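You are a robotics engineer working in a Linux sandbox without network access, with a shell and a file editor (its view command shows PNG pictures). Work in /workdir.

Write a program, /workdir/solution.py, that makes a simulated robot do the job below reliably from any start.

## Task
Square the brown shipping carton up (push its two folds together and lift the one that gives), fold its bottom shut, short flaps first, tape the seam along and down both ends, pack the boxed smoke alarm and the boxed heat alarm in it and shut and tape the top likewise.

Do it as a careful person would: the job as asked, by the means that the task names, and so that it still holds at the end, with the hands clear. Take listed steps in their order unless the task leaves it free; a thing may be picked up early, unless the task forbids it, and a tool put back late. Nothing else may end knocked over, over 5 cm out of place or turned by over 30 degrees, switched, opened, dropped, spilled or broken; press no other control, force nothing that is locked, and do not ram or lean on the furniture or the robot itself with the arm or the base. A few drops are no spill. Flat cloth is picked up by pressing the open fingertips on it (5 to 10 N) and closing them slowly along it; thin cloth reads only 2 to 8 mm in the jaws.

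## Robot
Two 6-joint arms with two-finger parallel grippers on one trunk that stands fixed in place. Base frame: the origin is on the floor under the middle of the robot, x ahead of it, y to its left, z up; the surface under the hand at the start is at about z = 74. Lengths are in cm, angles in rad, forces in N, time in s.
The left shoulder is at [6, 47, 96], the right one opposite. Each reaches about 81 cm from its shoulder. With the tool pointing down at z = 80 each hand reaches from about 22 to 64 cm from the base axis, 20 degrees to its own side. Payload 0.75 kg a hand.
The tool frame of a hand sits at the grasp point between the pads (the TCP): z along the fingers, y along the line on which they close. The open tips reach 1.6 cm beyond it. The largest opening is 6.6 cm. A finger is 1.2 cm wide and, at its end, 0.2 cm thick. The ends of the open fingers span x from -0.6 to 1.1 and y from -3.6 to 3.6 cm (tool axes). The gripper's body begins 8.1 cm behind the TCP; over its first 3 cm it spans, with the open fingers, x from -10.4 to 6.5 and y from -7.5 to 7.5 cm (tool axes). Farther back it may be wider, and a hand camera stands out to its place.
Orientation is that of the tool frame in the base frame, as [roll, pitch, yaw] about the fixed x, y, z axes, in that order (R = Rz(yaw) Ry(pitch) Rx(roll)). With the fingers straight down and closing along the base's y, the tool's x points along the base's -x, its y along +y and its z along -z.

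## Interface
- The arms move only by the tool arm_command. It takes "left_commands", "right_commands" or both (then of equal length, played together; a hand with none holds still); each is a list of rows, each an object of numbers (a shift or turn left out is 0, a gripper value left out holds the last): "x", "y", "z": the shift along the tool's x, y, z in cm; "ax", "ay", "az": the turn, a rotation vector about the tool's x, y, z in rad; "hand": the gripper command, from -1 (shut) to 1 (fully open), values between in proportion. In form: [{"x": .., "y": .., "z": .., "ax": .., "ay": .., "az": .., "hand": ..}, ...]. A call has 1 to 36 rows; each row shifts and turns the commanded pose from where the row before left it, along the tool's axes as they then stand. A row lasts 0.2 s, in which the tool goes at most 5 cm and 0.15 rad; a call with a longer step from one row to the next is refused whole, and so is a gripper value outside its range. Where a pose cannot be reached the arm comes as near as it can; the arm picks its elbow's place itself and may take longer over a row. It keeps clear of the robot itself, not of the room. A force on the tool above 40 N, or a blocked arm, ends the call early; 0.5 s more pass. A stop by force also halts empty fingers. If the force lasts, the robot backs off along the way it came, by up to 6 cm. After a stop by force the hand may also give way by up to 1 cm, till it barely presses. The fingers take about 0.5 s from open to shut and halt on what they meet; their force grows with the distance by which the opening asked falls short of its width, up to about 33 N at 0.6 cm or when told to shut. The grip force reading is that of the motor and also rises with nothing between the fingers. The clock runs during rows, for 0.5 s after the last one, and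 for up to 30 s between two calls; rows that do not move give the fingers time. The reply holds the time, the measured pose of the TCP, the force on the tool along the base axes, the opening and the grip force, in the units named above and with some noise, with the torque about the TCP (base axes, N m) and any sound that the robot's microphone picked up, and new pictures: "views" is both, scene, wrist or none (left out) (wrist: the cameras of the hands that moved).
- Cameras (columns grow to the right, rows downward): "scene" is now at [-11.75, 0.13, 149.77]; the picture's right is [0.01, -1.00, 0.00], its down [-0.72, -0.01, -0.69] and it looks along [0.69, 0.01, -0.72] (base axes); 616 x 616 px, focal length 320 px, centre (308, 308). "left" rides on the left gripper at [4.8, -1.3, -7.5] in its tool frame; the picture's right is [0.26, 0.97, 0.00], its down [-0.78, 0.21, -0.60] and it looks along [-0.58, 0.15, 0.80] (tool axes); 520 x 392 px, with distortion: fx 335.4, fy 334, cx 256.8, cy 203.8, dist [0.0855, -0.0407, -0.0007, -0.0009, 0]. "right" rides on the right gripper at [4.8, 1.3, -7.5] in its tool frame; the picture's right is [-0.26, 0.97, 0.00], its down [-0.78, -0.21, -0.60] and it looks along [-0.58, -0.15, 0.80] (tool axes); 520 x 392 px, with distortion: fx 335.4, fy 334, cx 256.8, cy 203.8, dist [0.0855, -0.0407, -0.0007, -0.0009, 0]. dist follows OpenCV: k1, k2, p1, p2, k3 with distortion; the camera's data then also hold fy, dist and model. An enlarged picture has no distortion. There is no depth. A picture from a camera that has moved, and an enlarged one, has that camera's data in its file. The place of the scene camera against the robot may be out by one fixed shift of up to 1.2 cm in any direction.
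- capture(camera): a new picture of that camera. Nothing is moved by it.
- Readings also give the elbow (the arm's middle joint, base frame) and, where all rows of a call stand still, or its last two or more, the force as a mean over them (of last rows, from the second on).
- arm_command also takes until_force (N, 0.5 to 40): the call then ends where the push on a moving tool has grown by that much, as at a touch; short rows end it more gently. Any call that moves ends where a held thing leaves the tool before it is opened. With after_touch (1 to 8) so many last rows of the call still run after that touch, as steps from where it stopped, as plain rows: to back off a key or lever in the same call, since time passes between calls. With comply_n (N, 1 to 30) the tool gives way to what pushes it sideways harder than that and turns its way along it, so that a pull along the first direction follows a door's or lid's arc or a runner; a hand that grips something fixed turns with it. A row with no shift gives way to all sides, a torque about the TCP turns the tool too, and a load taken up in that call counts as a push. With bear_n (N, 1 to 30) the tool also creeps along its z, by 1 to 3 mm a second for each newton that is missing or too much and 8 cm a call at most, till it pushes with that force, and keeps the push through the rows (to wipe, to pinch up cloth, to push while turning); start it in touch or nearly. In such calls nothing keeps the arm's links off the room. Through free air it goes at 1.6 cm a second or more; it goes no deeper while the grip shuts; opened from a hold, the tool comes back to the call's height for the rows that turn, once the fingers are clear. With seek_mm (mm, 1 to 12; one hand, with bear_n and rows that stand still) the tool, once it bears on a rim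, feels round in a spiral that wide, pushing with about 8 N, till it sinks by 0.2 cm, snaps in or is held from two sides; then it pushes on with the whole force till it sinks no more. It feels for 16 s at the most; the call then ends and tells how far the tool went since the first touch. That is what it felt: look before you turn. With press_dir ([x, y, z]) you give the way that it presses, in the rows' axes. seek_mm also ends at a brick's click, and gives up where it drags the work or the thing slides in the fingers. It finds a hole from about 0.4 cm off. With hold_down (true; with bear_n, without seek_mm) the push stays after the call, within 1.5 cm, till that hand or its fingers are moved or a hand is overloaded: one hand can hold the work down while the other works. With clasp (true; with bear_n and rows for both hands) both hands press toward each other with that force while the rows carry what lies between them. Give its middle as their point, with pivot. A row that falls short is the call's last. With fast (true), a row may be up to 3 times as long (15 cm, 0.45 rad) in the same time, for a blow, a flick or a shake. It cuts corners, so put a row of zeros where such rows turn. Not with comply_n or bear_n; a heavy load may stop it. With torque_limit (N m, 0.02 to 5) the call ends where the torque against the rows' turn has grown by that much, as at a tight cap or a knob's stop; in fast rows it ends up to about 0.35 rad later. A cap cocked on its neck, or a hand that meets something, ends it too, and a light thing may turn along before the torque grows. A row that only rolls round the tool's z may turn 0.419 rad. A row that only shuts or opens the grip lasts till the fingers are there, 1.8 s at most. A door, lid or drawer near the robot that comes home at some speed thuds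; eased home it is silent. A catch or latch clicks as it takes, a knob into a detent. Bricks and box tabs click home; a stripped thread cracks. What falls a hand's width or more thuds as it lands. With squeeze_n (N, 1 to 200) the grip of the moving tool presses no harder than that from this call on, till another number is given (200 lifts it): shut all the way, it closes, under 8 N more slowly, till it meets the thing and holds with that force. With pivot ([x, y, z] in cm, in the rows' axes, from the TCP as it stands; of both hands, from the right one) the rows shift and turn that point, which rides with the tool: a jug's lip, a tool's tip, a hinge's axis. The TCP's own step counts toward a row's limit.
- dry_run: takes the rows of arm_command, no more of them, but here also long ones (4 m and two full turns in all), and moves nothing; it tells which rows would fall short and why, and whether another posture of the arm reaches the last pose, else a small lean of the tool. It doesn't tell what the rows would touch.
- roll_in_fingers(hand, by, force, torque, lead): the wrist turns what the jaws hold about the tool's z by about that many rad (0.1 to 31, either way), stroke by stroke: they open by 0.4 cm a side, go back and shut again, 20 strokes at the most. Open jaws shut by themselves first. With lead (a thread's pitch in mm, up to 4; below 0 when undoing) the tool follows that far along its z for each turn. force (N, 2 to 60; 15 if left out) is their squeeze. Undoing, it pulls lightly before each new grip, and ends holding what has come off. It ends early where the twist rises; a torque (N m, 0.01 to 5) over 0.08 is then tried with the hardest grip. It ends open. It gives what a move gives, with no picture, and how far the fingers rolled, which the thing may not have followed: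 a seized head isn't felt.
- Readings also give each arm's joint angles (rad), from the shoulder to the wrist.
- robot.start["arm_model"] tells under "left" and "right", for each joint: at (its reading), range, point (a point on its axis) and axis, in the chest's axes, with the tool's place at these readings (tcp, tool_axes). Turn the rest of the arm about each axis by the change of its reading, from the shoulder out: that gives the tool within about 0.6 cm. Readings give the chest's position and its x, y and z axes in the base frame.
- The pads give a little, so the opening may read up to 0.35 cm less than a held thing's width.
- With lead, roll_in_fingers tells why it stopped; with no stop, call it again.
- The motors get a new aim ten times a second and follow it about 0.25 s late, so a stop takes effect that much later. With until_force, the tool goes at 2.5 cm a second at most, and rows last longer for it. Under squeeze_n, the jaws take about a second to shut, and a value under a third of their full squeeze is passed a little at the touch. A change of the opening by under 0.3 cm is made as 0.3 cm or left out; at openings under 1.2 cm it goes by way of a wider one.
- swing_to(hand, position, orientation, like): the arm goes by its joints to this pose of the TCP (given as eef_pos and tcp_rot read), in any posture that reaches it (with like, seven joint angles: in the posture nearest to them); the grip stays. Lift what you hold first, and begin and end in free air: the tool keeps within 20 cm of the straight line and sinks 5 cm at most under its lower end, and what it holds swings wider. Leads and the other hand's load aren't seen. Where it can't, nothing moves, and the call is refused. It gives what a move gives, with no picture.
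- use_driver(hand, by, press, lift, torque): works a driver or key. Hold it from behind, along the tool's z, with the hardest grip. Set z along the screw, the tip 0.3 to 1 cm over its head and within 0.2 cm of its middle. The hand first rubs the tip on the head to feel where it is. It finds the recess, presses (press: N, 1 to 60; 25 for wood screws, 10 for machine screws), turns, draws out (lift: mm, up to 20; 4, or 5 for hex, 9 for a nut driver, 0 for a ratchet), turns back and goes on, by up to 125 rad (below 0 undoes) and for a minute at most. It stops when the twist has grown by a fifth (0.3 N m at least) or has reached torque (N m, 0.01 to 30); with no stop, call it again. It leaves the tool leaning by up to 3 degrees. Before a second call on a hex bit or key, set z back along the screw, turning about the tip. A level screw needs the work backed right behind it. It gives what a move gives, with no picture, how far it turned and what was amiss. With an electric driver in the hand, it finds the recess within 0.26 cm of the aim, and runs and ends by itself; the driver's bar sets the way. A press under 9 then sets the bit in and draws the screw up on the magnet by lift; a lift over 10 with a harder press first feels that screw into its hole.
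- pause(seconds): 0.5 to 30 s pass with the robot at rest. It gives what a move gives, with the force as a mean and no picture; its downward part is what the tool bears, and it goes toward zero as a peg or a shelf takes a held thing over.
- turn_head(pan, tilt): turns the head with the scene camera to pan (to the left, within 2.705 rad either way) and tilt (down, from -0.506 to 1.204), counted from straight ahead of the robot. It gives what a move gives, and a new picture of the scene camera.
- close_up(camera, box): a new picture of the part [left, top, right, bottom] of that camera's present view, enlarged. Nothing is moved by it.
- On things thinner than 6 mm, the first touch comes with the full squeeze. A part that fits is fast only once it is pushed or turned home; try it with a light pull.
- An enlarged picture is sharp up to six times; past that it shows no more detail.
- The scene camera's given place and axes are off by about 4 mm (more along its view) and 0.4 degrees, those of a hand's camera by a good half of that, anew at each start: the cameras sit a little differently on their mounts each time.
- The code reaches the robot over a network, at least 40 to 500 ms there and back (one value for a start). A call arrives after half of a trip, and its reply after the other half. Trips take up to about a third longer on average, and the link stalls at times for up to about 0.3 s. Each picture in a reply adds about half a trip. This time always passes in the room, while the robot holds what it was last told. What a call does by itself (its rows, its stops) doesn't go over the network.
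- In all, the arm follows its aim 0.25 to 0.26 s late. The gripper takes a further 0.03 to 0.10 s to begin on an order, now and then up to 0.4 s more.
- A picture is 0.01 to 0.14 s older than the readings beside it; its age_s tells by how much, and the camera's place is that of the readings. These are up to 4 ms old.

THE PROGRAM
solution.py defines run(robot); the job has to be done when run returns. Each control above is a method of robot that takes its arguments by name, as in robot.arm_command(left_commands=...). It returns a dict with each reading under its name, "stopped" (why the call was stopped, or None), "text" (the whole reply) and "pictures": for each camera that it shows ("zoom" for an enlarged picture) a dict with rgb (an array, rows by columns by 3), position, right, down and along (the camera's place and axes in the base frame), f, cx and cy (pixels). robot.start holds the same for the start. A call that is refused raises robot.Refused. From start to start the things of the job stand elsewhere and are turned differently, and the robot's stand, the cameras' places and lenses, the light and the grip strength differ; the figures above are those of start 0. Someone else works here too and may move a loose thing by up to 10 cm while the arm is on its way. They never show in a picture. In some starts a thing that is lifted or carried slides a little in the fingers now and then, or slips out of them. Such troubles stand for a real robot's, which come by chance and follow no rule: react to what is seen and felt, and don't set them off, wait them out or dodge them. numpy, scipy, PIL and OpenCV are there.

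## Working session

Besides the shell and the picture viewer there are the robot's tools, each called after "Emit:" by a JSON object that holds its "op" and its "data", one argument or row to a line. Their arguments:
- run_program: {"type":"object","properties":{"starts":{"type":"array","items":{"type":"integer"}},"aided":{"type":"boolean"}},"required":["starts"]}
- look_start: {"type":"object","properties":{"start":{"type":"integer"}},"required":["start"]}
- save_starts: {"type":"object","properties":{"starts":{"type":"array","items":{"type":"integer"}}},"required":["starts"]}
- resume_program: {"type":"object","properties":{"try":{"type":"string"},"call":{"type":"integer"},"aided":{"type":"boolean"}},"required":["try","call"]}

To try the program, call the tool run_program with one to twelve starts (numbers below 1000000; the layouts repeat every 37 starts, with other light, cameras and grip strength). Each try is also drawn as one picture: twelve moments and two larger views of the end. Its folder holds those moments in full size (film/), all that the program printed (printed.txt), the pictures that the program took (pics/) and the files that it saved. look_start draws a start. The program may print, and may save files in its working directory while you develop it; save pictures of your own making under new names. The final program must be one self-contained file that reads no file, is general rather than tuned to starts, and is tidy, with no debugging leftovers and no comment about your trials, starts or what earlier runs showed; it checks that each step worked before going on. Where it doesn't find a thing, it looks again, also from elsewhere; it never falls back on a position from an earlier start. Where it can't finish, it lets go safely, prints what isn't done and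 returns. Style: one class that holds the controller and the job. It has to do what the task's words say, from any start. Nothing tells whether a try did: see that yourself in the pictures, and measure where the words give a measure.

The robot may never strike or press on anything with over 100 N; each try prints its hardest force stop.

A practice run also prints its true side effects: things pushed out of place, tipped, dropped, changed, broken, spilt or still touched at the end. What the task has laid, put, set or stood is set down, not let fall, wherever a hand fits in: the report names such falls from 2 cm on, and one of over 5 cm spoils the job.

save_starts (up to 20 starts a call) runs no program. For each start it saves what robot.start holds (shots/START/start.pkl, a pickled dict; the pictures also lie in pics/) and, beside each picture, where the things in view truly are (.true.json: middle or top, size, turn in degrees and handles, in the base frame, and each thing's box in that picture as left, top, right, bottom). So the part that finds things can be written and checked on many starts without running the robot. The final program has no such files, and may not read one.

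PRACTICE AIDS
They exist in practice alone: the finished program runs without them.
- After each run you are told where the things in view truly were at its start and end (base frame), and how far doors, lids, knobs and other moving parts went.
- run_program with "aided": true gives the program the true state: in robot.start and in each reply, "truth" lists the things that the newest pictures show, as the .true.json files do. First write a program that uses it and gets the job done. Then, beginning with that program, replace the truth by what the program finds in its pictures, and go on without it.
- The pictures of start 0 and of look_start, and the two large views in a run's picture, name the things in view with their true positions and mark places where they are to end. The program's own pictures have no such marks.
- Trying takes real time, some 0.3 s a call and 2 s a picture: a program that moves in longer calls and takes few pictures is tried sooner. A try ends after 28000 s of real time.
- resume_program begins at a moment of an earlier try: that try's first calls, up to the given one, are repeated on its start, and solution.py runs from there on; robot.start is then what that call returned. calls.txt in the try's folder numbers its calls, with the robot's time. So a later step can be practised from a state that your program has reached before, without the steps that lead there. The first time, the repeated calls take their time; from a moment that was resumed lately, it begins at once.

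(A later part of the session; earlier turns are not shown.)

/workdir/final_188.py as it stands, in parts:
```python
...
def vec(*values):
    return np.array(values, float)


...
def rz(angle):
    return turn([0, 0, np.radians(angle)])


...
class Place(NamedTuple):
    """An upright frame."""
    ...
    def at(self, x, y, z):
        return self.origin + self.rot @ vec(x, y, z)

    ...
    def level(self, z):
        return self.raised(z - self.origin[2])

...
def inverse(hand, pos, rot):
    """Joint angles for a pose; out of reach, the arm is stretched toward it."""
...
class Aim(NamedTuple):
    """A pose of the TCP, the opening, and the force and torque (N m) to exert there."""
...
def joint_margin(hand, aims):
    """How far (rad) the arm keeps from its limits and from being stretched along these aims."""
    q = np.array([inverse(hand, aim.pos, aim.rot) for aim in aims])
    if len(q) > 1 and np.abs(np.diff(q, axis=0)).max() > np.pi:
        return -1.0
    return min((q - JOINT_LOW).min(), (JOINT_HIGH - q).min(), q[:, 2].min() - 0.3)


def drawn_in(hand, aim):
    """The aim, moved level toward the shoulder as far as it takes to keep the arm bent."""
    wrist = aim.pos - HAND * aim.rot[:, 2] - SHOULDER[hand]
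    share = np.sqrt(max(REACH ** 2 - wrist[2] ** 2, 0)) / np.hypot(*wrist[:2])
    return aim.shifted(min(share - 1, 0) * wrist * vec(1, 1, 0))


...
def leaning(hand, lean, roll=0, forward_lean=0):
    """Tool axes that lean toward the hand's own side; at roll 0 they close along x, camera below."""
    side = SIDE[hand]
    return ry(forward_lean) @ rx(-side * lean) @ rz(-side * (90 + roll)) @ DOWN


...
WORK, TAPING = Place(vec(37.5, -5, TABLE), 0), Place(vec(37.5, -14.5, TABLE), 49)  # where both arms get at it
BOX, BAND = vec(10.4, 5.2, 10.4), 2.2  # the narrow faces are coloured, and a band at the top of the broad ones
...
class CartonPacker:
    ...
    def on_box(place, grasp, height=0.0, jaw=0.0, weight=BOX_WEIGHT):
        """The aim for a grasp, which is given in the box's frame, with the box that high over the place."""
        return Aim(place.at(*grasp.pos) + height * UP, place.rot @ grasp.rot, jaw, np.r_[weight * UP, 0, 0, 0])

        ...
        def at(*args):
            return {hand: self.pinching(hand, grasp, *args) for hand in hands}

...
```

```bash
cd /workdir && grep -n "def drawn_in" -A14 src/*.py | cut -d- -f3- ; grep -n "def joint_margin" -A10 src/*.py | cut -d- -f3-; grep -n "JOINT_LOW\b.*=\|JOINT_HIGH\b.*=\|^BOX\|^LENGTH\|^WIDTH\|^HEIGHT\|^FLAP\|^SLOTS\|^TABLE\|^HOME" src/a_head.py src/b_things.py; grep -n "def centre" -A25 src/e_job.py; grep -n "def inverse" -A25 src/a_head.py;  grep -n "def leaning" -A6 src/a_head.py src/b_things.py
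```

```text
src/a_head.py:199:def drawn_in(hand, aim):
    """The aim, moved level toward the shoulder as far as it takes to keep the arm bent."""
    wrist = aim.pos - HAND * aim.rot[:, 2] - SHOULDER[hand]
    share = np.sqrt(max(REACH ** 2 - wrist[2] ** 2, 0)) / np.hypot(*wrist[:2])
    return aim.shifted(min(share - 1, 0) * wrist * vec(1, 1, 0))


@cache
def hand_outline(jaw):
    """Points on the outside of the gripper, in its tool frame."""
    points = []
    for share in np.linspace(0, 1, 5):
        half, thick, z = 0.6 + 2.3 * share, 0.2 + 2.5 * share, 1.6 - 6.2 * share
        points += [(x * half, y * (jaw / 2 + t), z) for x in (-1, 1) for y in (-1, 1) for t in (0, thick)]
    for xs, ys, zs in (((-2, 2), (-7.5, -4, 0, 4, 7.5), (-7.3, -9.8)), ((2, 6.3), (-2.5, 2.5), (-6.8, -9)),
src/a_head.py:191:def joint_margin(hand, aims):
    """How far (rad) the arm keeps from its limits and from being stretched along these aims."""
    q = np.array([inverse(hand, aim.pos, aim.rot) for aim in aims])
    if len(q) > 1 and np.abs(np.diff(q, axis=0)).max() > np.pi:
        return -1.0
    return min((q - JOINT_LOW).min(), (JOINT_HIGH - q).min(), q[:, 2].min() - 0.3)


def drawn_in(hand, aim):
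    """The aim, moved level toward the shoulder as far as it takes to keep the arm bent."""
    wrist = aim.pos - HAND * aim.rot[:, 2] - SHOULDER[hand]
src/a_head.py:117:JOINT_LOW = vec(-3.054, -1.815, 0.035, -3.054, 0.1, -3.054)  # the wrist bends one way only
src/a_head.py:118:JOINT_HIGH = vec(3.054, 1.221, 3.106, 3.054, 2.199, 3.054)
src/a_head.py:229:HOME = {hand: Aim(vec(30, side * 40, 112), leaning(hand, 20, -60)) for hand, side in SIDE.items()}
src/b_things.py:4:TABLE, DECK, DECK_EDGE = 74.0, 83.3, 18.3  # the deck is the plate that carries the arms
src/b_things.py:9:LENGTH, WIDTH, HEIGHT, FLAP = 24.0, 17.0, 12.6, 8.6  # of the carton, inside
src/b_things.py:17:BOX, BAND = vec(10.4, 5.2, 10.4), 2.2  # the narrow faces are coloured, and a band at the top of the broad ones
src/b_things.py:18:SLOTS = vec(-6, -3, DECK), vec(7, -3, DECK)  # where the boxes wait
src/b_things.py:20:BOX_WEIGHT, GUN_WEIGHT = 1.7, 4.0
src/b_things.py:21:BOXES = {"smoke alarm": "red", "heat alarm": "blue"}
361:    def centre(self, end):
362-        """Sees to it that the open carton stands at the work place."""
363-        height, pitch, _ = CLASPS[end]
364-        for _ in range(3):
365-            self.find_carton(end, is_open=True)
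366-            if self.carton.distance(WORK) < 3 and abs(self.carton.yaw) < 9:
367-                return
368-            self.tumble(self.carton.level(height), pitch, end)
369-        raise Trouble("the carton could not be put in place")
370-
371-    @staticmethod
372-    def at_corners(place, gap=0.0, push=0.0):
373-        """Each hand's open fingertips either side of one of two opposite corners."""
374-        twist, aims = 24, {}
375-        for hand, side in SIDE.items():
376-            middle = side * vec(FLANK + gap - OPEN / 2 * cos(twist), END + gap - OPEN / 2 * sin(twist), 0)
377-            aims[hand] = Aim.touching(place.at(*middle) - 2.2 * UP, place.rot @ rz(-twist) @ leaning(hand, 26),
378-                                      UPPER_CORNER, OPEN, -push * place.rot @ unit(middle * vec(0.5, 1, 0)))
379-        return aims
380-
381-    def slide(self, goal, end):
382-        """Slides and turns the carton on the table."""
383-        goal = goal.level(HINGES[end])
384-        for leeway in (1, 1, 1.3, 1.6, 2, 2):
385-            self.find_carton(end)
386-            start = self.carton
142:def inverse(hand, pos, rot):
143-    """Joint angles for a pose; out of reach, the arm is stretched toward it."""
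144-    wrist = pos - HAND * rot[:, 2] - SHOULDER[hand]
145-    upper, offset = np.linalg.norm(UPPER_ARM), np.arctan2(UPPER_ARM[0], UPPER_ARM[2])
146-    bend = np.arccos(np.clip((wrist @ wrist - upper ** 2 - FOREARM ** 2) / (2 * upper * FOREARM), -1, 1))
147-    waist = np.arctan2(wrist[1], wrist[0])
148-    shoulder = (np.arctan2(np.hypot(*wrist[:2]), wrist[2]) - offset
149-                - np.arctan2(FOREARM * np.sin(bend), upper + FOREARM * np.cos(bend)))
150-    rest = (turn([0, 0, waist]) @ turn([0, shoulder + bend + offset, 0])).T @ rot
151-    return vec(waist, shoulder, bend + offset, np.arctan2(rest[1, 2], rest[0, 2]),
152-               np.arccos(np.clip(rest[2, 2], -1, 1)), np.arctan2(rest[2, 1], -rest[2, 0]))
153-
154-
155-class Aim(NamedTuple):
156-    """A pose of the TCP, the opening, and the force and torque (N m) to exert there."""
157-    pos: np.ndarray
158-    rot: np.ndarray
159-    jaw: Optional[float] = None
160-    wrench: np.ndarray = np.zeros(6)
161-
162-    @classmethod
163-    def touching(cls, point, rot, tip, jaw=None, force=(0, 0, 0)):
164-        """Puts the tool's point `tip` at `point` and pushes there with `force`."""
165-        lever = rot @ tip
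166-        return cls(point - lever, rot, jaw, np.r_[force, np.cross(lever, force) / 100])
167-
src/a_head.py:223:def leaning(hand, lean, roll=0, forward_lean=0):
src/a_head.py-224-    """Tool axes that lean toward the hand's own side; at roll 0 they close along x, camera below."""
src/a_head.py-225-    side = SIDE[hand]
src/a_head.py-226-    return ry(forward_lean) @ rx(-side * lean) @ rz(-side * (90 + roll)) @ DOWN
src/a_head.py-227-
src/a_head.py-228-
src/a_head.py-229-HOME = {hand: Aim(vec(30, side * 40, 112), leaning(hand, 20, -60)) for hand, side in SIDE.items()}
```

```bash
cd /workdir && sed -n 265,700p src/e_job.py
```

```text
    @staticmethod
    def astride(fold, angle, jaw=2.6, push=0.0, press=0.0):
        """The right jaws astride the corner that was the right fold, with the walls at that angle."""
        lean = min(45, 90 - angle / 2)
        outward = vec(sin(angle), -cos(angle))
        closing = vec(-cos(lean), sin(lean))
        corner = vec(LENGTH, BOARD) + WIDTH * vec(cos(angle), sin(angle))
        face = corner + BOARD * outward
        if lean < 90 - angle:
            normal, offset = closing, closing @ face + jaw / 2
        else:
            normal, offset = outward, outward @ (face + closing * jaw / 2)
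        across, height = np.linalg.solve([vec(0, 1), normal], [corner[1] + BOARD - closing[1] * jaw / 2, offset])
        return Aim.touching(fold.at(0, -across, height), fold.rot @ rx(lean) @ DOWN, TIP, jaw,
                            fold.rot @ vec(0, push, -press))

    def bend_square(self, fold, angle):
        """Swings the walls well past upright, so that they spring back to it.

        Up to upright the left hand keeps the carton from sliding, then the right one by pressing on it.
        """
        def swung(angles):
            return [self.astride(fold, a, push=np.interp(a, [angle, angle + 15, 50, 90], [0, 7, 7, 4])) for a in angles]

        beside = self.astride(fold, angle).shifted(fold.rot @ vec(0, -1.3, 0))
        self.travel(right=beside.shifted(-9 * beside.rot[:, 2]))
        self.move(1.0, right=[beside, self.astride(fold, angle)])
        self.note("bend in", self.miss("right"))
        self.move(1.5, right=swung(np.linspace(angle, 60, 8)[1:]))
        self.note("bend 60", self.miss("right"), fold.local(self.tool_point("left", UPPER_CORNER)))
        self.move(left=self.at_fold("left", fold, 0, 0.9, (0, 0, -5), 49))
        self.move(1.0, right=swung(range(65, 86, 5)))
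        self.note("bend 85", self.miss("right"), fold.local(self.tool_point("left", UPPER_CORNER)))
        fold = Place(fold.at(0, fold.local(self.tool_point("left", UPPER_CORNER))[1], 0), fold.yaw)
        widening = [self.astride(fold, 92, jaw, push=4) for jaw in (3.4, 4.2, 5)]
        self.move(0.7, right=[self.astride(fold, 90, push=4)] + widening)
        self.note("bend open", self.miss("right"), fold.local(self.tool_point("left", UPPER_CORNER)))
        self.move(right=self.astride(fold, 92, 5, push=4, press=14))
        self.note("bend pressed", self.miss("right"), fold.local(self.tool_point("left", UPPER_CORNER)))
        if self.miss("right")[2] > 1.3:
            raise Trouble("a fingertip is caught in the fold")
        self.move(left=[self.at_fold("left", fold, *point, lean=49) for point in ((-0.3, 1), (-4, 3), (-9, 25))])
        self.go_home("left")
        self.note("bend alone", self.miss("right"))
        self.move(1.5, right=[self.astride(fold, a, 5, press=np.interp(a, [95, 120], [14, 4]))
                              for a in range(97, 138, 5)])
        self.note("bent", self.miss("right"))
        self.reply = self.robot.pause(seconds=3)
        self.move(1.5, right=[self.astride(fold, a, 5, press=2) for a in range(132, 86, -5)])
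        self.lift(8, "right")
        self.go_home("right")

    def square_up(self):
        tube, angle = self.lay_out()
        if angle < 75:
            fold = self.flank(tube)
            if angle < 2 * AJAR:
                self.break_open(fold, next(self.rises))
                angle = AJAR
            self.lift(12, "right")
            tube, _ = self.find_tube((tube, angle))
            self.bend_square(Place(tube.at(0, FLAT / 2, 0), tube.yaw), angle)
            tube, angle = self.find_tube((tube, 88))
        if abs(angle - 90) > 15:
            raise Trouble("the carton did not stay square")

    # ------------------------------------------------------------------------ turning the carton

    def tumble(self, start, first, end):
        """Clasps the end walls at `start` and stands the carton at the work place with that end up.

        On the way the hands, and with them the carton, pitch about the seam's line from the angle `first`.
        """
        def clasping(stage, gap=0.0, push=0.0):
            place, pitch = stage
            return {hand: Aim.touching(place.at(0, side * (END + gap), 0),
                                       place.rot @ ry(pitch) @ leaning(hand, 75, 180), UPPER_CORNER, jaw,
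                                       place.rot @ vec(0, -side * push, 0.04 * push))
                    for hand, side in SIDE.items()}

        height, last, jaw = CLASPS[end]
        aloft = WORK.level(TABLE + 19.5 if first != last else height + 3)
        way = [(start, first), (start.raised(3), first)]
        way += [(aloft, pitch) for pitch in np.linspace(first, last, 1 + abs(last - first) // 5)]
        self.clasp("carton", clasping, way + [(WORK.level(height + rise), last) for rise in (1, -0.3)], 12)
        self.carton = WORK

    def stand_up(self):
        """Stands the lying tube on end, its bottom flaps up."""
        tube, angle = self.find_tube()
        self.tumble(Place(tube.at(0, WIDTH / 2 * (1 - cos(angle)), FLANK), tube.yaw), -90, "bottom")

    def turn_over(self):
        self.slide(WORK, "bottom")
        self.tumble(self.carton.raised(-8.7), 90, "top")

    def centre(self, end):
        """Sees to it that the open carton stands at the work place."""
        height, pitch, _ = CLASPS[end]
        for _ in range(3):
            self.find_carton(end, is_open=True)
            if self.carton.distance(WORK) < 3 and abs(self.carton.yaw) < 9:
                return
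            self.tumble(self.carton.level(height), pitch, end)
        raise Trouble("the carton could not be put in place")

    @staticmethod
    def at_corners(place, gap=0.0, push=0.0):
        """Each hand's open fingertips either side of one of two opposite corners."""
        twist, aims = 24, {}
        for hand, side in SIDE.items():
            middle = side * vec(FLANK + gap - OPEN / 2 * cos(twist), END + gap - OPEN / 2 * sin(twist), 0)
            aims[hand] = Aim.touching(place.at(*middle) - 2.2 * UP, place.rot @ rz(-twist) @ leaning(hand, 26),
                                      UPPER_CORNER, OPEN, -push * place.rot @ unit(middle * vec(0.5, 1, 0)))
        return aims

    def slide(self, goal, end):
        """Slides and turns the carton on the table."""
        goal = goal.level(HINGES[end])
        for leeway in (1, 1, 1.3, 1.6, 2, 2):
            self.find_carton(end)
            start = self.carton
            if start.distance(goal) < 1.5 * leeway and abs(start.yaw - goal.yaw) < 4.5 * leeway:
                return
            self.travel(**self.at_corners(start.raised(4), 2))
            self.move(2.0, **self.at_corners(start, 1.5))
            self.confirm("carton")
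            shares = np.linspace(0, 1, 2 + int(abs(goal.yaw - start.yaw) / 5))
            self.move(1.0, **self.at_corners(start))
            self.move_both([self.at_corners(start.toward(goal, share), 0, 3) for share in shares], 1.2)
            self.note("slide moved", *[goal.local(self.tool_point(hand, UPPER_CORNER)) for hand in SIDE])
            self.move_both([self.at_corners(goal), self.at_corners(goal, 1.5)], 1.0)
            self.carton = goal
            self.move(**self.at_corners(self.carton.raised(4), 2))
            self.go_home(*SIDE)
        raise Trouble("the carton could not be turned on the table")

    # ------------------------------------------------------------------------ folding

    @staticmethod
    def on_flap(hinge, angle, radius, off=0.0):
        """Distance from the carton's middle and height of a point on a flap's outer face."""
        off += BOARD / 2
        return hinge - radius * sin(angle) + off * cos(angle), radius * cos(angle) + off * sin(angle)

    def fold_short_flaps(self, limit):
        """Creases both and leaves the open right jaws on them, a finger on each; gives their way out."""
        carton, lane, hinge = self.carton, 4.5, LENGTH / 2 + BOARD / 2

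        def right(angle, radius, tip, lean, push=0.0, off=0.0):
            along, height = self.on_flap(hinge, angle, radius, off)
            return Aim.touching(carton.at(lane, -along, height), carton.rot @ rx(lean) @ DOWN, tip, OPEN,
                                carton.rot @ vec(0, push * cos(angle), -push * sin(angle)))

        def by_tip(angle, push=0.0, off=0.0):
            return right(angle, 6.5, vec(0, -3.4, 1.6), np.interp(angle, [0, 100], [42, 20]), push, off + 0.1)

        def by_rim(angle, push=0.0):
            return right(angle, FLAP, vec(0, -4.55, -1.0), np.interp(angle, [50, 95], [40, 22]), push)

        def pair(angle, off=0.0):
            push = 0 if off else np.interp(angle, [0, 15], [0, 3])
            left = self.on_flap(hinge, angle, np.interp(angle, [0, 90], [6.3, 4.8]), off + 0.7 * cos(angle) ** 2)
            return {"left": Aim.touching(carton.at(lane, *left), carton.rot @ leaning("left", 45), vec(0.4, 0, 1.6), 0,
                                         carton.rot @ vec(0, -push * cos(angle), -push * sin(angle))),
                    "right": by_tip(angle, push, off)}

        self.travel(**{hand: aim.shifted(8 * UP) for hand, aim in pair(0, 4).items()})
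        self.move(**pair(0, 4))
        self.settle(*SIDE)
        self.confirm("carton")
        self.move_both([pair(angle) for angle in np.linspace(0, 95, 16)], 1.5)
        self.note("short")
        self.move(1.5, right=[by_tip(80), by_tip(65), by_tip(50), by_tip(50, off=3), by_rim(50).shifted(2 * UP)])
        self.settle("right")
        self.note("released")
        self.move(1.0, right=[by_rim(angle, np.interp(angle, [50, 90, 97], [0, 2.5, 5]))
                              for angle in np.linspace(50, limit, 7)])
        self.move(left=[Aim.touching(carton.at(*point), carton.rot @ leaning("left", 45), TIP)
                        for point in ((lane, 11, 4), (lane, 16, 12))])
        self.note("wedge", carton.local(self.tool_point("right", vec(0, 3.4, 1.6))))
        return [by_rim(limit).shifted(carton.rot @ vec(0, *shift)) for shift in ((0, 1.5), (0, 4), (-5, 13))]

    def on_long_flap(self, hand, angle, radius, along, off):
        """A point on the near flap for the left hand, or on the far one for the right, toward the hand's end."""
        across, height = self.on_flap(FLANK - BOARD / 2, angle, radius, off)
        return self.carton.at(-SIDE[hand] * across, SIDE[hand] * along, BOARD + height)

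    def pinching(self, hand, grasp, angle, jaw=0.0, back=0.0):
        """A grasp of a long flap is given by how far along the seam it is, and by the hand's lean and roll."""
        along, lean, roll = grasp
        rot = self.carton.rot @ leaning(hand, lean, roll, SIDE[hand] * angle)
        return Aim(self.on_long_flap(hand, angle, 7.3, along, -BOARD / 2) - back * rot[:, 2], rot, jaw)

    def crease(self, grasp, angles, *hands):
        """Takes long flaps between the pads at the first angle and bends them through the others."""
        def at(*args):
            return {hand: self.pinching(hand, grasp, *args) for hand in hands}

        self.travel(**{hand: aim.shifted(5 * UP) for hand, aim in at(angles[0], 6, 7).items()})
        self.move(**at(angles[0], 6, 5))
        self.settle(*hands)
        if len(hands) == 2:
            self.confirm("carton")
        self.move(1.5, **at(angles[0], 6))
        self.play({hand: [aim] * 3 for hand, aim in at(angles[0]).items()})
        self.note("pinched", [self.opening(hand) for hand in hands])
        if not all(0.12 < self.opening(hand) < 0.6 for hand in hands):
            raise Trouble("a long flap was missed")
        self.move_both([at(angle) for angle in angles], 1.2)

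    def spread_long_flaps(self):
        """Bends them outward, so that they stand in the way of neither a box nor the short flaps."""
        grasp = 7, 30, 0
        self.centre("top")
        self.crease(grasp, (0, -7, -15, -22, -15, -9), *SIDE)
        self.play({hand: [self.pinching(hand, grasp, -9, 3)] * 3 for hand in SIDE})
        self.move(2.0, **{hand: self.pinching(hand, grasp, -9, 3, 6) for hand in SIDE})
        self.go_home(*SIDE)
        self.note("spread")

    def fold_long_flap(self, hand, withdrawal=None):
        """Folds the hand's flap and leaves the hand on it.

        A flap that is merely pushed takes the light carton along. So it is bent between the pads,
        and then pressed down by the outer finger while the inner one stands before its rim.
        """
        carton, side = self.carton, SIDE[hand]
        grasp = 10.3, 64, 90 - 90 * side

        def pressing(angle, forward_lean, jaw, push):
            rot = carton.rot @ leaning(hand, *grasp[1:], side * forward_lean)
            return Aim.touching(self.on_long_flap(hand, angle, 6.1, 9.1, 0), rot,
                                TIP + side * vec(0.6, -jaw / 2, 0), jaw, -push * UP)

        self.crease(grasp, range(-5, 61, 5), hand)
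        self.note("long creased")
        self.move(1.0, **{hand: [pressing(61, 56, 1.3, 2), pressing(63, 40, 2.4, 3), pressing(66, 20, 3.8, 4),
                                 pressing(74, 0, 4.4, 4)]})
        self.note("long", carton.local(self.tool_point(hand, TIP)))
        if withdrawal:
            self.move(1.5, right=withdrawal)
        self.move(0.7, **{hand: [pressing(82, -6, 4.4, 6), pressing(90, -10, 4.4, 8)]})
        self.move(0.4, **{hand: [pressing(90, -10, jaw, 8) for jaw in (3.4, 2.4, 1.3)]})
        self.note("long shut", carton.local(self.tool_point(hand, TIP)))
        if self.miss(hand)[2] > 1.2:
            raise Trouble("a long flap did not go down")

    def fold_shut(self, end):
        """Leaves the long flaps ajar, as they spring back, with the short ones under them."""
        self.centre(end)
        self.fold_long_flap("left", self.fold_short_flaps(102 if end == "bottom" else 97))
        self.fold_long_flap("right")
        self.lift(12, *SIDE)
        self.go_home(*SIDE)
        bend = self.find_carton(end)
        self.note("folded", bend)
        if bend < 30:
            raise Trouble("the flaps did not stay folded")

    # ------------------------------------------------------------------------ taping

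    @staticmethod
    def gun_aim(place, height=0.0, jaw=0.0, weight=GUN_WEIGHT):
        """The right hand on the handle of the gun, which is that high over the place."""
        return Aim.touching(place.at(*GUN_MIDDLE) + height * UP, place.rot @ GUN_GRASP.rot,
                            (GUN_MIDDLE - GUN_GRASP.pos) @ GUN_GRASP.rot, jaw, weight * UP)

    def within_reach(self, gun):
        """The gun turned about its handle by as little as keeps the arm off its limits and off the robot's body."""
        handle = gun.at(*GUN_GRASP.pos)
        for twist in (0, 6, 12, 18, -6, -12, -18):
            place = Place(handle + rz(twist) @ (gun.origin - handle), gun.yaw + twist)
            aims = [self.gun_aim(place, height) for height in (0, 7, 30)]
            x, y, _ = aims[0].pos - HAND * aims[0].rot[:, 2]
            if joint_margin("right", aims) > 0.12 and (x > WRIST_ROOM[0] or y < WRIST_ROOM[1]):
                return place
        return None

    @staticmethod
    def on_butt(place, side, yaw, angle, pitch, height=0.0, jaw=0.0):
        """The right hand on the end of the handle, which is raised about the gun's tip by that angle."""
        spot = place.at(GUN_TIP - GUN_SPAN * cos(angle), side * GUN_GRASP.pos[1],
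                        GUN_MIDDLE[2] * cos(angle) + GUN_SPAN * sin(angle) + height)
        return Aim(spot, place.rot @ ry(pitch) @ rz(yaw) @ DOWN, jaw, np.r_[GUN_WEIGHT * sin(angle) * UP, 0, 0, 0])

    @property
    def clearing(self):
        """The middle of the free part of the table, between the carton and the things beyond the gun's place."""
        return GUN_LANE.toward(self.gun_home, 0.5).origin

    def relay_gun(self, gun, side):
        """Lifts the gun so that it hangs, turns it, and lays it down in its place; side is -1 if it is upside down.

        If the end of its handle is hard to get at, the gun is only slid toward the free part of the table.
        """
        def taking(yaw, pitch, twist):
            return partial(self.on_butt, gun.raised(0 if side > 0 else -HANDLE_DIP), side, yaw + twist, pitch=pitch)

        def laying(yaw, twist, angle, height=0.0, jaw=0.0):
            home = Place(self.gun_home.origin, self.gun_home.yaw + twist)
            return self.on_butt(home, 1, yaw + 90 - 90 * side, angle, np.interp(angle, [0, 90], [15, -30]), height, jaw)

        def lay_down():
            """The pads keep the gun from hanging straight, so the hand first swings its tip well forward."""
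            self.travel(right=laying(yaw, home_twist, 15, 31))
            self.travel(right=laying(yaw, home_twist, 90, 7))
            self.move(1.0, right=laying(yaw, home_twist, 90, 1.5))
            self.touch_down("right")
            self.move(1.5, right=[laying(yaw, home_twist, angle) for angle in range(84, 0, -5)])
            self.touch_down("right")
            self.release("right", 5.5)
            self.move(2.0, right=laying(yaw, home_twist, 0, 20, 5.5))
            self.go_home("right")

        def ease(option):
            yaw, pitch, twist, home_twist = option
            at = taking(yaw, pitch, twist)
            up = [at(0)] + [drawn_in("right", at(0, height=height)) for height in (18, 36)]
            down = [laying(yaw, home_twist, *stage) for stage in ((15, 31), (90,), (60,), (30,), (0,))]
            room = min(clearance(outline_at(up[0]), *block) for block in (DECK_BLOCK, ARM_BLOCK))
            gap = clearance(outline_at(up[0]), Place(gun.at(6, 0, 0), gun.yaw), GUN_BODY)
            margin = min(joint_margin("right", up), joint_margin("right", down), room / 10, gap / 4, 0.3)
            return margin - (abs(pitch) / 3 + abs(twist) + abs(home_twist)) / 200

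        options = product((0, 180), (0, -20, 12, 20, 27), (0, -12, 12), (0, -15, 15))
        best = yaw, pitch, twist, home_twist = max(options, key=ease)
        self.note("relay", yaw, pitch, twist, home_twist, ease((yaw, pitch, twist, home_twist)), loud=True)
        clearing = Place(self.clearing, gun.yaw)
        self.astray.add("tape gun")
        if ease(best) < 0.06 and gun.distance(clearing) > 5:
            goal = gun.toward(clearing, min(12 / gun.distance(clearing), 1))
            return self.drag_fallen("tape gun", gun, goal, "right", GUN_TOP)
        at = taking(yaw, pitch, twist)
        self.travel(right=drawn_in("right", at(0, height=20, jaw=5.5)))
        self.move(right=at(0, height=7, jaw=5.5))
        self.settle("right")
        self.confirm("tape gun")
        self.move(1.0, right=at(0, jaw=5.5))
        self.settle("right")
        self.grip("right", HANDLE, lay_down)
        self.move(1.5, right=drawn_in("right", at(0, height=34)))
        self.note("hanging")
        lay_down()

    def topple_gun(self, gun):
        """Draws the top of a gun that stands on its roll toward the free part of the table, so that it falls over."""
        side = np.sign(gun.local(self.clearing)[1])
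        rots = [rx(lean) @ ry(pitch) @ rz(yaw) @ DOWN
                for pitch, lean, yaw in product((0, -12, 12), (0, -15, 15), (90, -90))]
        contacts = [(vec(3.8, 1.7 * side, 10.2) + rot @ (LOWER_CORNER - TIP), rot) for rot in rots]
        contact = max(contacts, key=lambda contact: min(self.hovering("right", gun, *contact, 10), 0.15))
        self.drag("tape gun", gun, Place(gun.at(0, 7 * side, -1), gun.yaw), {"right": contact}, 2.5)

    def ready_gun(self):
        """Sees to it that the gun lies the right way up and can be taken; gives its place."""
        for _ in range(6):
            fallen = self.find_fallen("tape gun")
            gun = fallen or self.find_gun()
            if not fallen and self.within_reach(gun):
                return gun
            if self.seen["tape gun"][0] in STANDING_GUNS:
                self.topple_gun(gun)
            else:
                self.relay_gun(gun, -1 if fallen else 1)
        raise Trouble("the tape gun lies so that it cannot be taken")

    def take_gun(self, gun):
        place = self.within_reach(gun)
        self.astray.add("tape gun")
        hover, grasp = (self.gun_aim(place, height, 5.5, 0) for height in (7, 0))
        self.travel(right=hover.shifted(14 * UP))
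        self.move(right=hover)
        self.settle("right")
        self.confirm("tape gun")
        self.move(1.0, right=grasp)
        self.settle("right")
        self.grip("right", HANDLE, self.return_gun)
        self.gun_grasp = GUN_GRASP
        self.move(1.0, right=self.gun_aim(place, 6))
        self.move(right=self.gun_aim(place, 30))

    def return_gun(self):
        """Lowers the gun well away from the other things, if the wrist allows, and carries it low to its place."""
        place = self.within_reach(self.gun_home) or self.gun_home
        lane = GUN_LANE if joint_margin("right", [self.gun_aim(low, 9) for low in (GUN_LANE, place)]) > 0 else place
        self.travel(right=self.gun_aim(lane, 30))
        self.move(2.5, right=[self.gun_aim(lane, 9), self.gun_aim(place, 9), self.gun_aim(place, 3)])
        self.settle("right")
        self.move(0.5, right=self.gun_aim(place, 0.6 + self.gun_grasp.pos[2] - GUN_GRASP.pos[2]))
        self.touch_down("right")
        self.release("right", 5.5)
        self.move(2.0, right=self.aim["right"].shifted(20 * UP))
        self.go_home("right")
        self.astray.remove("tape gun")

    @property
    def roller(self):
        return (GUN_ROLLER - self.gun_grasp.pos) @ self.gun_grasp.rot

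    def rolling(self, along, height, tilt, force=(0, 0), frame=None):
        """The gun upright, tilted forward by `tilt`, its roller at that point of the seam's plane."""
        frame = frame or self.carton
        gun = frame.rot @ rx(-tilt) @ -np.eye(3)[::-1]
        push = frame.rot @ vec(0, *force)
        give = GUN_GIVE * (push @ gun[:, 1]) * gun[:, 1]
        spot = frame.at(GUN_DRIFT * (END + along), along, height)
        aim = Aim.touching(spot + give, gun @ self.gun_grasp.rot, self.roller, 0, push)
        weight = np.r_[GUN_WEIGHT * UP, np.cross(gun @ (GUN_MIDDLE - self.gun_grasp.pos), GUN_WEIGHT * UP) / 100]
        return aim._replace(wrench=aim.wrench + weight)

    def measure_gun(self):
        """Holds the gun upright and edge on to the camera, and sees how it sits in the fingers."""
        self.gun_grasp = GUN_GRASP._replace(rot=ry(-GUN_SAG) @ GUN_GRASP.rot)
        self.travel(right=self.rolling(0, 0, 0, frame=Place(vec(38, -40, TABLE + 14), 51)))
        view = self.look(self.aim["right"].pos - 4 * UP, 21)
        self.gun_grasp, share = view.fit_grasp(gun_shape, self.measured("right"), self.gun_grasp)
        self.note("gun held", self.gun_grasp.pos, np.degrees(rotvec(self.gun_grasp.rot @ GUN_GRASP.rot.T)), share)
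        sag = np.degrees(np.linalg.norm(rotvec(self.gun_grasp.rot @ GUN_GRASP.rot.T)))
        if share < 0.25 or sag > 13 or np.linalg.norm(self.gun_grasp.pos - GUN_GRASP.pos) > 1.6:
            raise Trouble("the tape gun has slid in the fingers")

    def roll(self, *legs, speed=0.8, limit=2.8):
        """Rolls through the legs; gives how far the roller ends from the last one (along, height)."""
        self.move(speed, right=[self.rolling(*leg) for leg in legs])
        aim = self.aim["right"]
        miss = (self.tool_point("right", self.roller) - aim.pos - aim.rot @ self.roller) @ self.carton.rot
        self.note("roll", np.round(legs[-1][:3], 1), miss)
        if np.linalg.norm(miss) > limit:
            raise Trouble("the roller left its track")
        return miss[1:]

    def hold_from_side(self):
        def aim(x, y, z, push=0):
            return Aim.touching(self.carton.at(x, y, z), self.carton.rot @ rz(120) @ leaning("right", 40),
                                LOWER_CORNER, 0, -push * UP)
```

```bash
cd /workdir && grep -n "^WORK\|^REACH\|^HAND\b\|^UPPER_ARM\|REACH =" src/*.py; python3 - <<'E'
import importlib.util,numpy as np
sp=importlib.util.spec_from_file_location('s','final_188.py'); s=importlib.util.module_from_spec(sp); sp.loader.exec_module(s)
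from itertools import product
np.set_printoptions(precision=2,suppress=True)
P=s.CartonPacker
for dx,dy in ((0,0),(0,2),(0,3),(2,2),(3,0),(0,-3)):
  c=s.Place(s.WORK.origin+s.vec(dx,dy,0),s.WORK.yaw)
  for along, offset, lean in ((5.7, 0, 20), (-5.7, 1.7, 0)):
    grasp=s.Aim(s.vec(offset,0,s.BOX[2]-1.5),s.rz(-90)@s.leaning('right',lean))
    entry,place=(s.Place(c.at(0,y,0),c.yaw+90).level(s.TABLE+2*s.BOARD) for y in (min(0.7*along,0),along))
    a=P.on_box(entry,grasp,22.7)
    print((dx,dy),along,a.pos,'q',s.inverse('right',a.pos,a.rot),'margin %.2f'%s.joint_margin('right',[a]),'drawn',s.drawn_in('right',a).pos-a.pos, '14: %.2f'%s.joint_margin('right',[P.on_box(entry,grasp,14)]))
E
```

```text
src/a_head.py:119:UPPER_ARM, FOREARM, HAND = vec(5.96, 0, 30), 30.0, 19.98
src/a_head.py:120:REACH = 59.5  # from shoulder to wrist; a straighter arm follows poorly
src/b_things.py:16:WORK, TAPING = Place(vec(37.5, -5, TABLE), 0), Place(vec(37.5, -14.5, TABLE), 49)  # where both arms get at it
(0, 0) 5.7 [ 37.5  -5.  106.3] q [ 0.84  0.41  1.03  0.23  1.44 -0.73] margin 0.73 drawn [0. 0. 0.] 14: 0.80
(0, 0) -5.7 [ 37.5   -7.29 106.3 ] q [ 0.9   0.61  0.65  0.    1.88 -0.67] margin 0.32 drawn [0. 0. 0.] 14: 0.66
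(0, 2) 5.7 [ 37.5  -3.  106.3] q [ 0.87  0.48  0.91  0.22  1.48 -0.69] margin 0.61 drawn [0. 0. 0.] 14: 0.75
(0, 2) -5.7 [ 37.5   -5.29 106.3 ] q [ 0.92  0.77  0.35  0.    2.02 -0.65] margin 0.05 drawn [-0.63 -0.84  0.  ] 14: 0.60
(0, 3) 5.7 [ 37.5  -2.  106.3] q [ 0.88  0.52  0.85  0.22  1.5  -0.68] margin 0.55 drawn [0. 0. 0.] 14: 0.72
(0, 3) -5.7 [ 37.5   -4.29 106.3 ] q [ 0.94  0.86  0.2   0.    2.09 -0.64] margin -0.10 drawn [-1.1  -1.49  0.  ] 14: 0.56
(2, 2) 5.7 [ 39.5  -3.  106.3] q [ 0.84  0.55  0.8   0.23  1.53 -0.71] margin 0.50 drawn [0. 0. 0.] 14: 0.70
(2, 2) -5.7 [ 39.5   -5.29 106.3 ] q [ 0.89  0.86  0.2   0.    2.09 -0.68] margin -0.10 drawn [-1.43 -1.78  0.  ] 14: 0.52
(3, 0) 5.7 [ 40.5  -5.  106.3] q [ 0.79  0.51  0.87  0.24  1.51 -0.76] margin 0.57 drawn [0. 0. 0.] 14: 0.73
(3, 0) -5.7 [ 40.5   -7.29 106.3 ] q [ 0.86  0.85  0.2   0.    2.09 -0.72] margin -0.10 drawn [-0.91 -1.05  0.  ] 14: 0.58
(0, -3) 5.7 [ 37.5  -8.  106.3] q [ 0.8   0.32  1.17  0.25  1.4  -0.79] margin 0.79 drawn [0. 0. 0.] 14: 0.88
(0, -3) -5.7 [ 37.5  -10.29 106.3 ] q [ 0.86  0.48  0.88  0.    1.78 -0.71] margin 0.41 drawn [0. 0. 0.] 14: 0.72
```

```bash
cd /workdir && cat ed.py | head -30; cat hb.py; grep -n "def climb" -B2 -A22 src/b_vision.py; grep -n "def cover" -A25 src/b_vision.py; grep -n "gun held" runs/189_start*/log.txt | cut -c1-200
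```

```text
def sub(f,a,b,n=1):
    f='src/'+f+'.py'; s=open(f).read(); assert a in s,(f,a); open(f,'w').write(s.replace(a,b,n))
def between(f,a,b,new):
    f='src/'+f+'.py'; s=open(f).read(); i=s.index(a); j=s.index(b,i+1) if b else len(s); open(f,'w').write(s[:i]+new+s[j:])
# offline in-hand fits
from gv import *
def held(f):
    j=json.load(open(f[:-3]+'json')); v=load(f,(np.array(j['corr']),np.array(j['tint']))); r=j['read']
    read=Aim(np.array(r['right_eef_pos']),Rotation.from_euler('xyz',r['right_tcp_rot']).as_matrix())
    return v,offset_pose('right',read,np.array(j['offset'][1])),j
def box_grasp(pose):
    lean=20 if abs(pose.rot[2,2])<0.975 else 0
    return Aim(vec(0 if lean else 1.7,0,BOX[2]-1.5),rz(-90)@leaning('right',lean))
def colour(v,pose):
    c=v.pixels(pose.pos).astype(int); s=lambda k:np.maximum(v.evidence[k][max(c[1]-150,0):c[1]+80,max(c[0]-150,0):c[0]+150],0).__gt__(0.9).sum()
    return 'red' if s('red')>s('blue') else 'blue'
if __name__=='__main__':
    ims=[]
    for f in ('runs/189_start216/g334_box_held.png','runs/189_start216/g372_box_held.png','runs/189_start209/g496_box_held.png'):
        v,pose,j=held(f); g=box_grasp(pose); c=colour(v,pose); sh=box_shape(c,BAND); b,s=v.fit_grasp(sh,pose,g)
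        t=[t for t in j['truth'] if 'boxed' in t['name'] and t['centre'][2]>95][0]
        print(c,b.pos-g.pos,s,v.cover(sh,Frame.held(pose,g)),v.cover(sh,Frame.held(pose,b)),t['centre'],t['yaw'],t.get('tilt'),Frame.held(pose,g).origin+5.2*UP,'eye',Frame.held(pose,g).local(v.position))
        ims+=[draw(v,sh,Frame.held(pose,g)),draw(v,sh,Frame.held(pose,b)),layer(v.evidence[c])]
    sheet(ims,3,400)
167-        return total * ((self.position[2] - TABLE) / self.picture["f"]) ** 2, total / area
168-
169:    def climb(self, shape, posed, count):
170-        """The values near zero at which `posed` puts the shape over the most evidence."""
171-        values = np.zeros(count)
172-        for size in (2, -0.6, 0.3):
173-            simplex = values + size * np.eye(count + 1, count, -1)
174-            values = minimize(lambda values: -self.cover(shape, *posed(values))[0], values, method="Nelder-Mead",
175-                              options={"initial_simplex": simplex, "xatol": 0.03, "fatol": 0.3}).x
176-        return values
177-
178-    def fit(self, shape, guess, *form):
179-        """The best place near the guess and the best form, and their share of evidence."""
180-        def posed(values):
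181-            return (Place(guess.at(*values[:2], 0), guess.yaw + 4 * values[2]), *(form + 4 * values[3:]))
182-
183-        best = posed(self.climb(shape, posed, 3 + len(form)))
184-        return (*best, self.cover(shape, *best)[1])
185-
186-    def fit_grasp(self, shape, pose, grasp):
187-        """How a thing sits between pads that close along its y, and the share of evidence."""
188-        def slid(values):
189-            return Aim(grasp.pos + vec(values[0], 0, values[1]), ry(3 * values[2]) @ grasp.rot)
190-
191-        best = slid(self.climb(shape, lambda values: [Frame.held(pose, slid(values))], 3))
152:    def cover(self, shape, place, *form):
153-        """The evidence within a shape's outline, roughly in square centimetres and as a share of it."""
154-        total, area, rot = 0.0, 1.0, place.rot
155-        parts = {colour: [place.origin + solid @ rot.T for solid in solids]
156-                 for colour, solids in shape(place.local(self.position), *form).items()}
157-        plate = parts.get("metal") or parts.get("mirror")
158-        for colour, solids in parts.items():
159-            layer, pixels = self.evidence[colour], self.pixels(np.vstack(solids))
160-            low = np.clip(pixels.min(axis=0).astype(int) - 1, 0, np.array(layer.shape[::-1]) - 1)
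161-            high = np.clip(pixels.max(axis=0).astype(int) + 2, low + 1, layer.shape[::-1])
162-            mask = self.mask(solids, low, high - low)
163-            if plate and solids is not plate:
164-                mask &= 1 - self.mask(plate, low, high - low)
165-            total += float((layer[low[1]:high[1], low[0]:high[0]] * mask).sum())
166-            area += cv2.countNonZero(mask)
167-        return total * ((self.position[2] - TABLE) / self.picture["f"]) ** 2, total / area
168-
169-    def climb(self, shape, posed, count):
170-        """The values near zero at which `posed` puts the shape over the most evidence."""
171-        values = np.zeros(count)
172-        for size in (2, -0.6, 0.3):
173-            simplex = values + size * np.eye(count + 1, count, -1)
174-            values = minimize(lambda values: -self.cover(shape, *posed(values))[0], values, method="Nelder-Mead",
175-                              options={"initial_simplex": simplex, "xatol": 0.03, "fatol": 0.3}).x
176-        return values
177-
runs/189_start209/log.txt:137:235 gun held [-5.12 -1.69  2.39] [ 0.  -7.8  0. ] 0.46  
runs/189_start209/log.txt:171:297 gun held [-4.86 -1.69  2.41] [ 0.   -7.68 -0.  ] 0.45  
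runs/189_start209/log.txt:207:361 gun held [-4.84 -1.69  3.02] [  0.   -11.18  -0.  ] 0.48  
runs/189_start209/log.txt:320:570 gun held [-5.24 -1.69  2.42] [ 0.   -7.17 -0.  ] 0.46  
runs/189_start209/log.txt:356:633 gun held [-5.18 -1.69  2.42] [ 0.   -7.03  0.  ] 0.46  
runs/189_start209/log.txt:392:696 gun held [-5.04 -1.69  2.84] [  0.   -10.54  -0.  ] 0.48  
runs/189_start216/log.txt:118:206 gun held [-5.06 -1.69  3.11] [ 0.   -2.55 -0.  ] 0.43  
runs/189_start216/log.txt:243:452 gun held [-5.06 -1.69  2.91] [ 0.   -6.49 -0.  ] 0.45  
```

```bash
cd /workdir && sed -n 700,900p src/e_job.py
```

```text
                                LOWER_CORNER, 0, -push * UP)

        self.lift(3, "left")
        self.move(left=self.aim["left"].shifted(self.carton.rot @ vec(0, 8, 6)))
        self.travel(left=aim(7, 9, 9))
        self.move(1.5, left=[aim(6, 4, 3), aim(6, 4, 0.6), aim(6, 4, 0.6, 12)])

    def stick_tape(self):
        """Sticks the tape low on the first end wall, which takes it only near its middle; gives the roller's place."""
        start, middle = self.rolling(-END - ROLLER - 3, 3, 0), self.carton
        self.travel(right=start.shifted(vec(-3, -10, 0)))
        self.move(2.0, right=start)
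        self.heard.clear()
        for lane in (0, 0.9, -0.9):
            self.carton, wall, press = Place(middle.at(lane, 0, 0), middle.yaw), -END - ROLLER, (8, 0)
            self.move(2.0, right=self.rolling(wall - 2, TAIL, -5))
            self.settle("right", limit=4)
            wall += self.roll((wall, TAIL, -5), (wall, TAIL, -5, press))[0]
            wall += self.roll((wall, TAIL, -5, press), (wall, -1.5, -5, press))[0]
            if self.heard[-2:] == ["rip", "rip"]:
                return wall
            self.note("lane", lane, loud=True)
            self.roll((wall - 1, -1.5, -5), (wall - 3, -1.5, -5))
        raise Trouble("the tape did not stick to the first end wall")

    def roll_up(self, wall):
        """Rolls up the first end wall and over its edge; gives the roller's place there."""
        for height in np.arange(0, 3.7, 0.4):
            if self.roll((wall, height, -5, (8, 0)), limit=7)[0] > 2:
                break
        self.heard.clear()
        top = ROLLER + 1.5 * BOARD
        top += self.roll((wall + 3.2, height, -5), (wall + 3.2, top, -5, (0, -8)))[1]
        return wall + END + ROLLER, top

    def roll_over(self, edge, top):
        """Rolls on until the roller has dropped over the far edge; gives the wall's place and the roller's lag.

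        The tape's pull and the friction of the joints hold it up by that much more than usual.
        """
        levels = [0.0]
        for beyond in (-1.5, *np.arange(-0.7, 3, 0.5)):
            tilt = np.interp(beyond, [-1.5, -0.7], [50, 56])
            ahead, above = self.roll((edge + beyond, top, tilt, (0, -8)), limit=4.5)
            if above < -1.1 or levels[-1] - 0.2 < above < max(levels) - 0.7:
                self.note("far edge")
                return edge + beyond + ahead - 0.75, max(above + 1.5, -0.3)
            levels.append(above)
        raise Trouble("the roller did not get to the end of the seam")

    def roll_down(self, wall, brink):
        """Rolls down the far wall from the height of its brink, and tilts the gun back until its blade cuts.

        The roller is drawn clear of the edge before it presses, or it would climb back over it.
        """
        tail, push = self.ending
        press, rips = (-push, 0), self.heard.count("rip")
        wall += self.roll((wall + 0.5, brink + 0.4, 58, (0, -8)), (wall, brink - 0.9, 62, (-4, -3)),
                          (wall, brink - 1.8, 65, press))[0]
        if "snap" in self.heard:
            raise Trouble("the tape broke")
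        for low in brink + tail - vec(0, 0.8, 1.6):
            miss = self.roll((wall, low, 65, press))
            if self.heard.count("rip") > rips + 1:
                break
        wall, low = vec(wall, low) + miss * vec(1, -1)
        self.heard.clear()
        for tilt in (56, *range(48, 20, -4)):
            self.roll((wall, low, tilt, (-5, 0)), limit=4)
            if "snap" in self.heard:
                break
        self.roll((wall + 1, low, tilt), (wall + 3, low, tilt), (wall + 3, 6, 30), speed=1.5)

    def lay_tape(self):
        """Lays one strip. The gun droops in the pads as it tilts, and does so further once the roller hangs free."""
        self.measure_gun()
        middle, top = self.roll_up(self.stick_tape())
        top += self.roll((middle - 3, top, -5, (1, -8)))[1]
        self.note("on top")
        self.hold_from_side()
        droop = self.roll((middle + 5, top, 17, (1, -8)), (middle + 9, top, 35, (1, -8)))[1]
        wall, lag = self.roll_over(middle + END, top + droop)
        self.roll_down(wall, top - ROLLER - BOARD + 2 * droop - 1.8 * lag)

    def hold_shut(self, end):
        """Presses both long flaps down with the open left fingertips, near the end of the seam.

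        If one finger misses its flap, the other one shoves the carton toward it.
        """
        def aim(height, push=0.0):
            return Aim.touching(carton.at(self.gaps[end], 7.5, 0.6 + height), carton.rot @ leaning("left", 35),
                                LOWER_CORNER, OPEN, -push * UP)

        carton = self.carton
        self.travel(left=aim(12))
        self.move(left=aim(7.5))
        self.settle("left")
        self.confirm("carton")
        self.move(1.2, left=[aim(5), aim(2.5, 5), aim(0, 9), aim(0, 12)])
        self.note("held shut", self.carton.local(self.tool_point("left", LOWER_CORNER)))
        self.find_carton(end)
        shove = carton.local(self.carton.origin)[0]
        if abs(shove) > 1:
            self.gaps[end] += np.copysign(0.4, shove)
            raise Trouble("a long flap was not pressed down")

    def tape(self, end):
        if end not in self.taped:
            self.slide(TAPING, end)
            self.hold_shut(end)
            self.take_gun(self.ready_gun())
            self.lay_tape()
            self.taped.add(end)
            self.lift(5, "left")
            self.go_home("left")
            self.move(right=self.rolling(0, 8, 30))
            self.return_gun()
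        if not self.shows_tape(end):
            self.taped.remove(end)
            self.ending = next(self.endings)
            raise Trouble("the tape has a gap or ends short")
        self.tidy_gun()

    def tidy_gun(self):
        """Makes sure that the gun lies as it did at first."""
        for tries_left in (2, 1, 0):
            gun = self.ready_gun()
            if gun.distance(self.gun_home) < 3.5 and abs(wrap(gun.yaw - self.gun_home.yaw)) < 22:
                return
            if tries_left:
                self.take_gun(gun)
                self.return_gun()
        raise Trouble("the tape gun is not back in its place")

    def shows_tape(self, end):
        """Whether tape, more orange than the board beside it, shows all along the seam and down the near end wall."""
        def orange(lanes, y, z):
            return np.median(view.sample(view.tint, np.array([self.carton.at(x, y, z) for x in lanes])) @ vec(0, 1, 1))

        self.find_carton(end)
        view = self.look(self.carton.origin, 18)
        strip = [(y, 1.5 * BOARD) for y in np.arange(-11, 11.1, 0.5)] + [(END, -z) for z in np.arange(1.1, 6.2, 0.5)]
        contrast = [orange((-1, 0, 1), *spot) - orange((-7, -6, -5, 5, 6, 7), *spot) for spot in strip]
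        self.note("taped", sliding_window_view(contrast, 4).max(axis=1).min())
        return sliding_window_view(contrast, 4).max(axis=1).min() > 0.17

    # ------------------------------------------------------------------------ the job

    def get_ready(self):
        for hand in SIDE:
            self.swing(hand, self.reading(hand).shifted(UP))
        self.go_home(*SIDE)
        self.calibrate()
        self.gun_home = self.find_gun()

    def steps(self):
        return [("getting ready", lambda: self.persist(self.get_ready)),
                ("setting the boxes aside", lambda: self.persist(self.park_boxes, tries=8)),
                ("squaring the carton up", lambda: self.persist(self.square_up, tries=8)),
                ("standing the carton bottom up", lambda: self.persist(self.stand_up)),
                ("folding the bottom shut", lambda: self.persist(self.fold_shut, "bottom")),
                ("taping the bottom", lambda: self.persist(self.tape, "bottom", tries=8)),
                ("turning the carton over", lambda: self.persist(self.turn_over)),
                ("packing the alarms", self.pack),
                ("folding the top shut", lambda: self.persist(self.fold_shut, "top")),
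                ("taping the top", lambda: self.persist(self.tape, "top", tries=8))]

    def run(self):
        steps = self.steps()
        for index, (_, step) in enumerate(steps):
            try:
                step()
            except (Trouble, self.robot.Refused) as trouble:
                print(f"Not done, because {trouble}: " + ", ".join(name for name, _ in steps[index:]) + ".")
                with suppress(Trouble, self.robot.Refused):
                    self.clear_hands()
                return


def run(robot):
    CartonPacker(robot).run()
```

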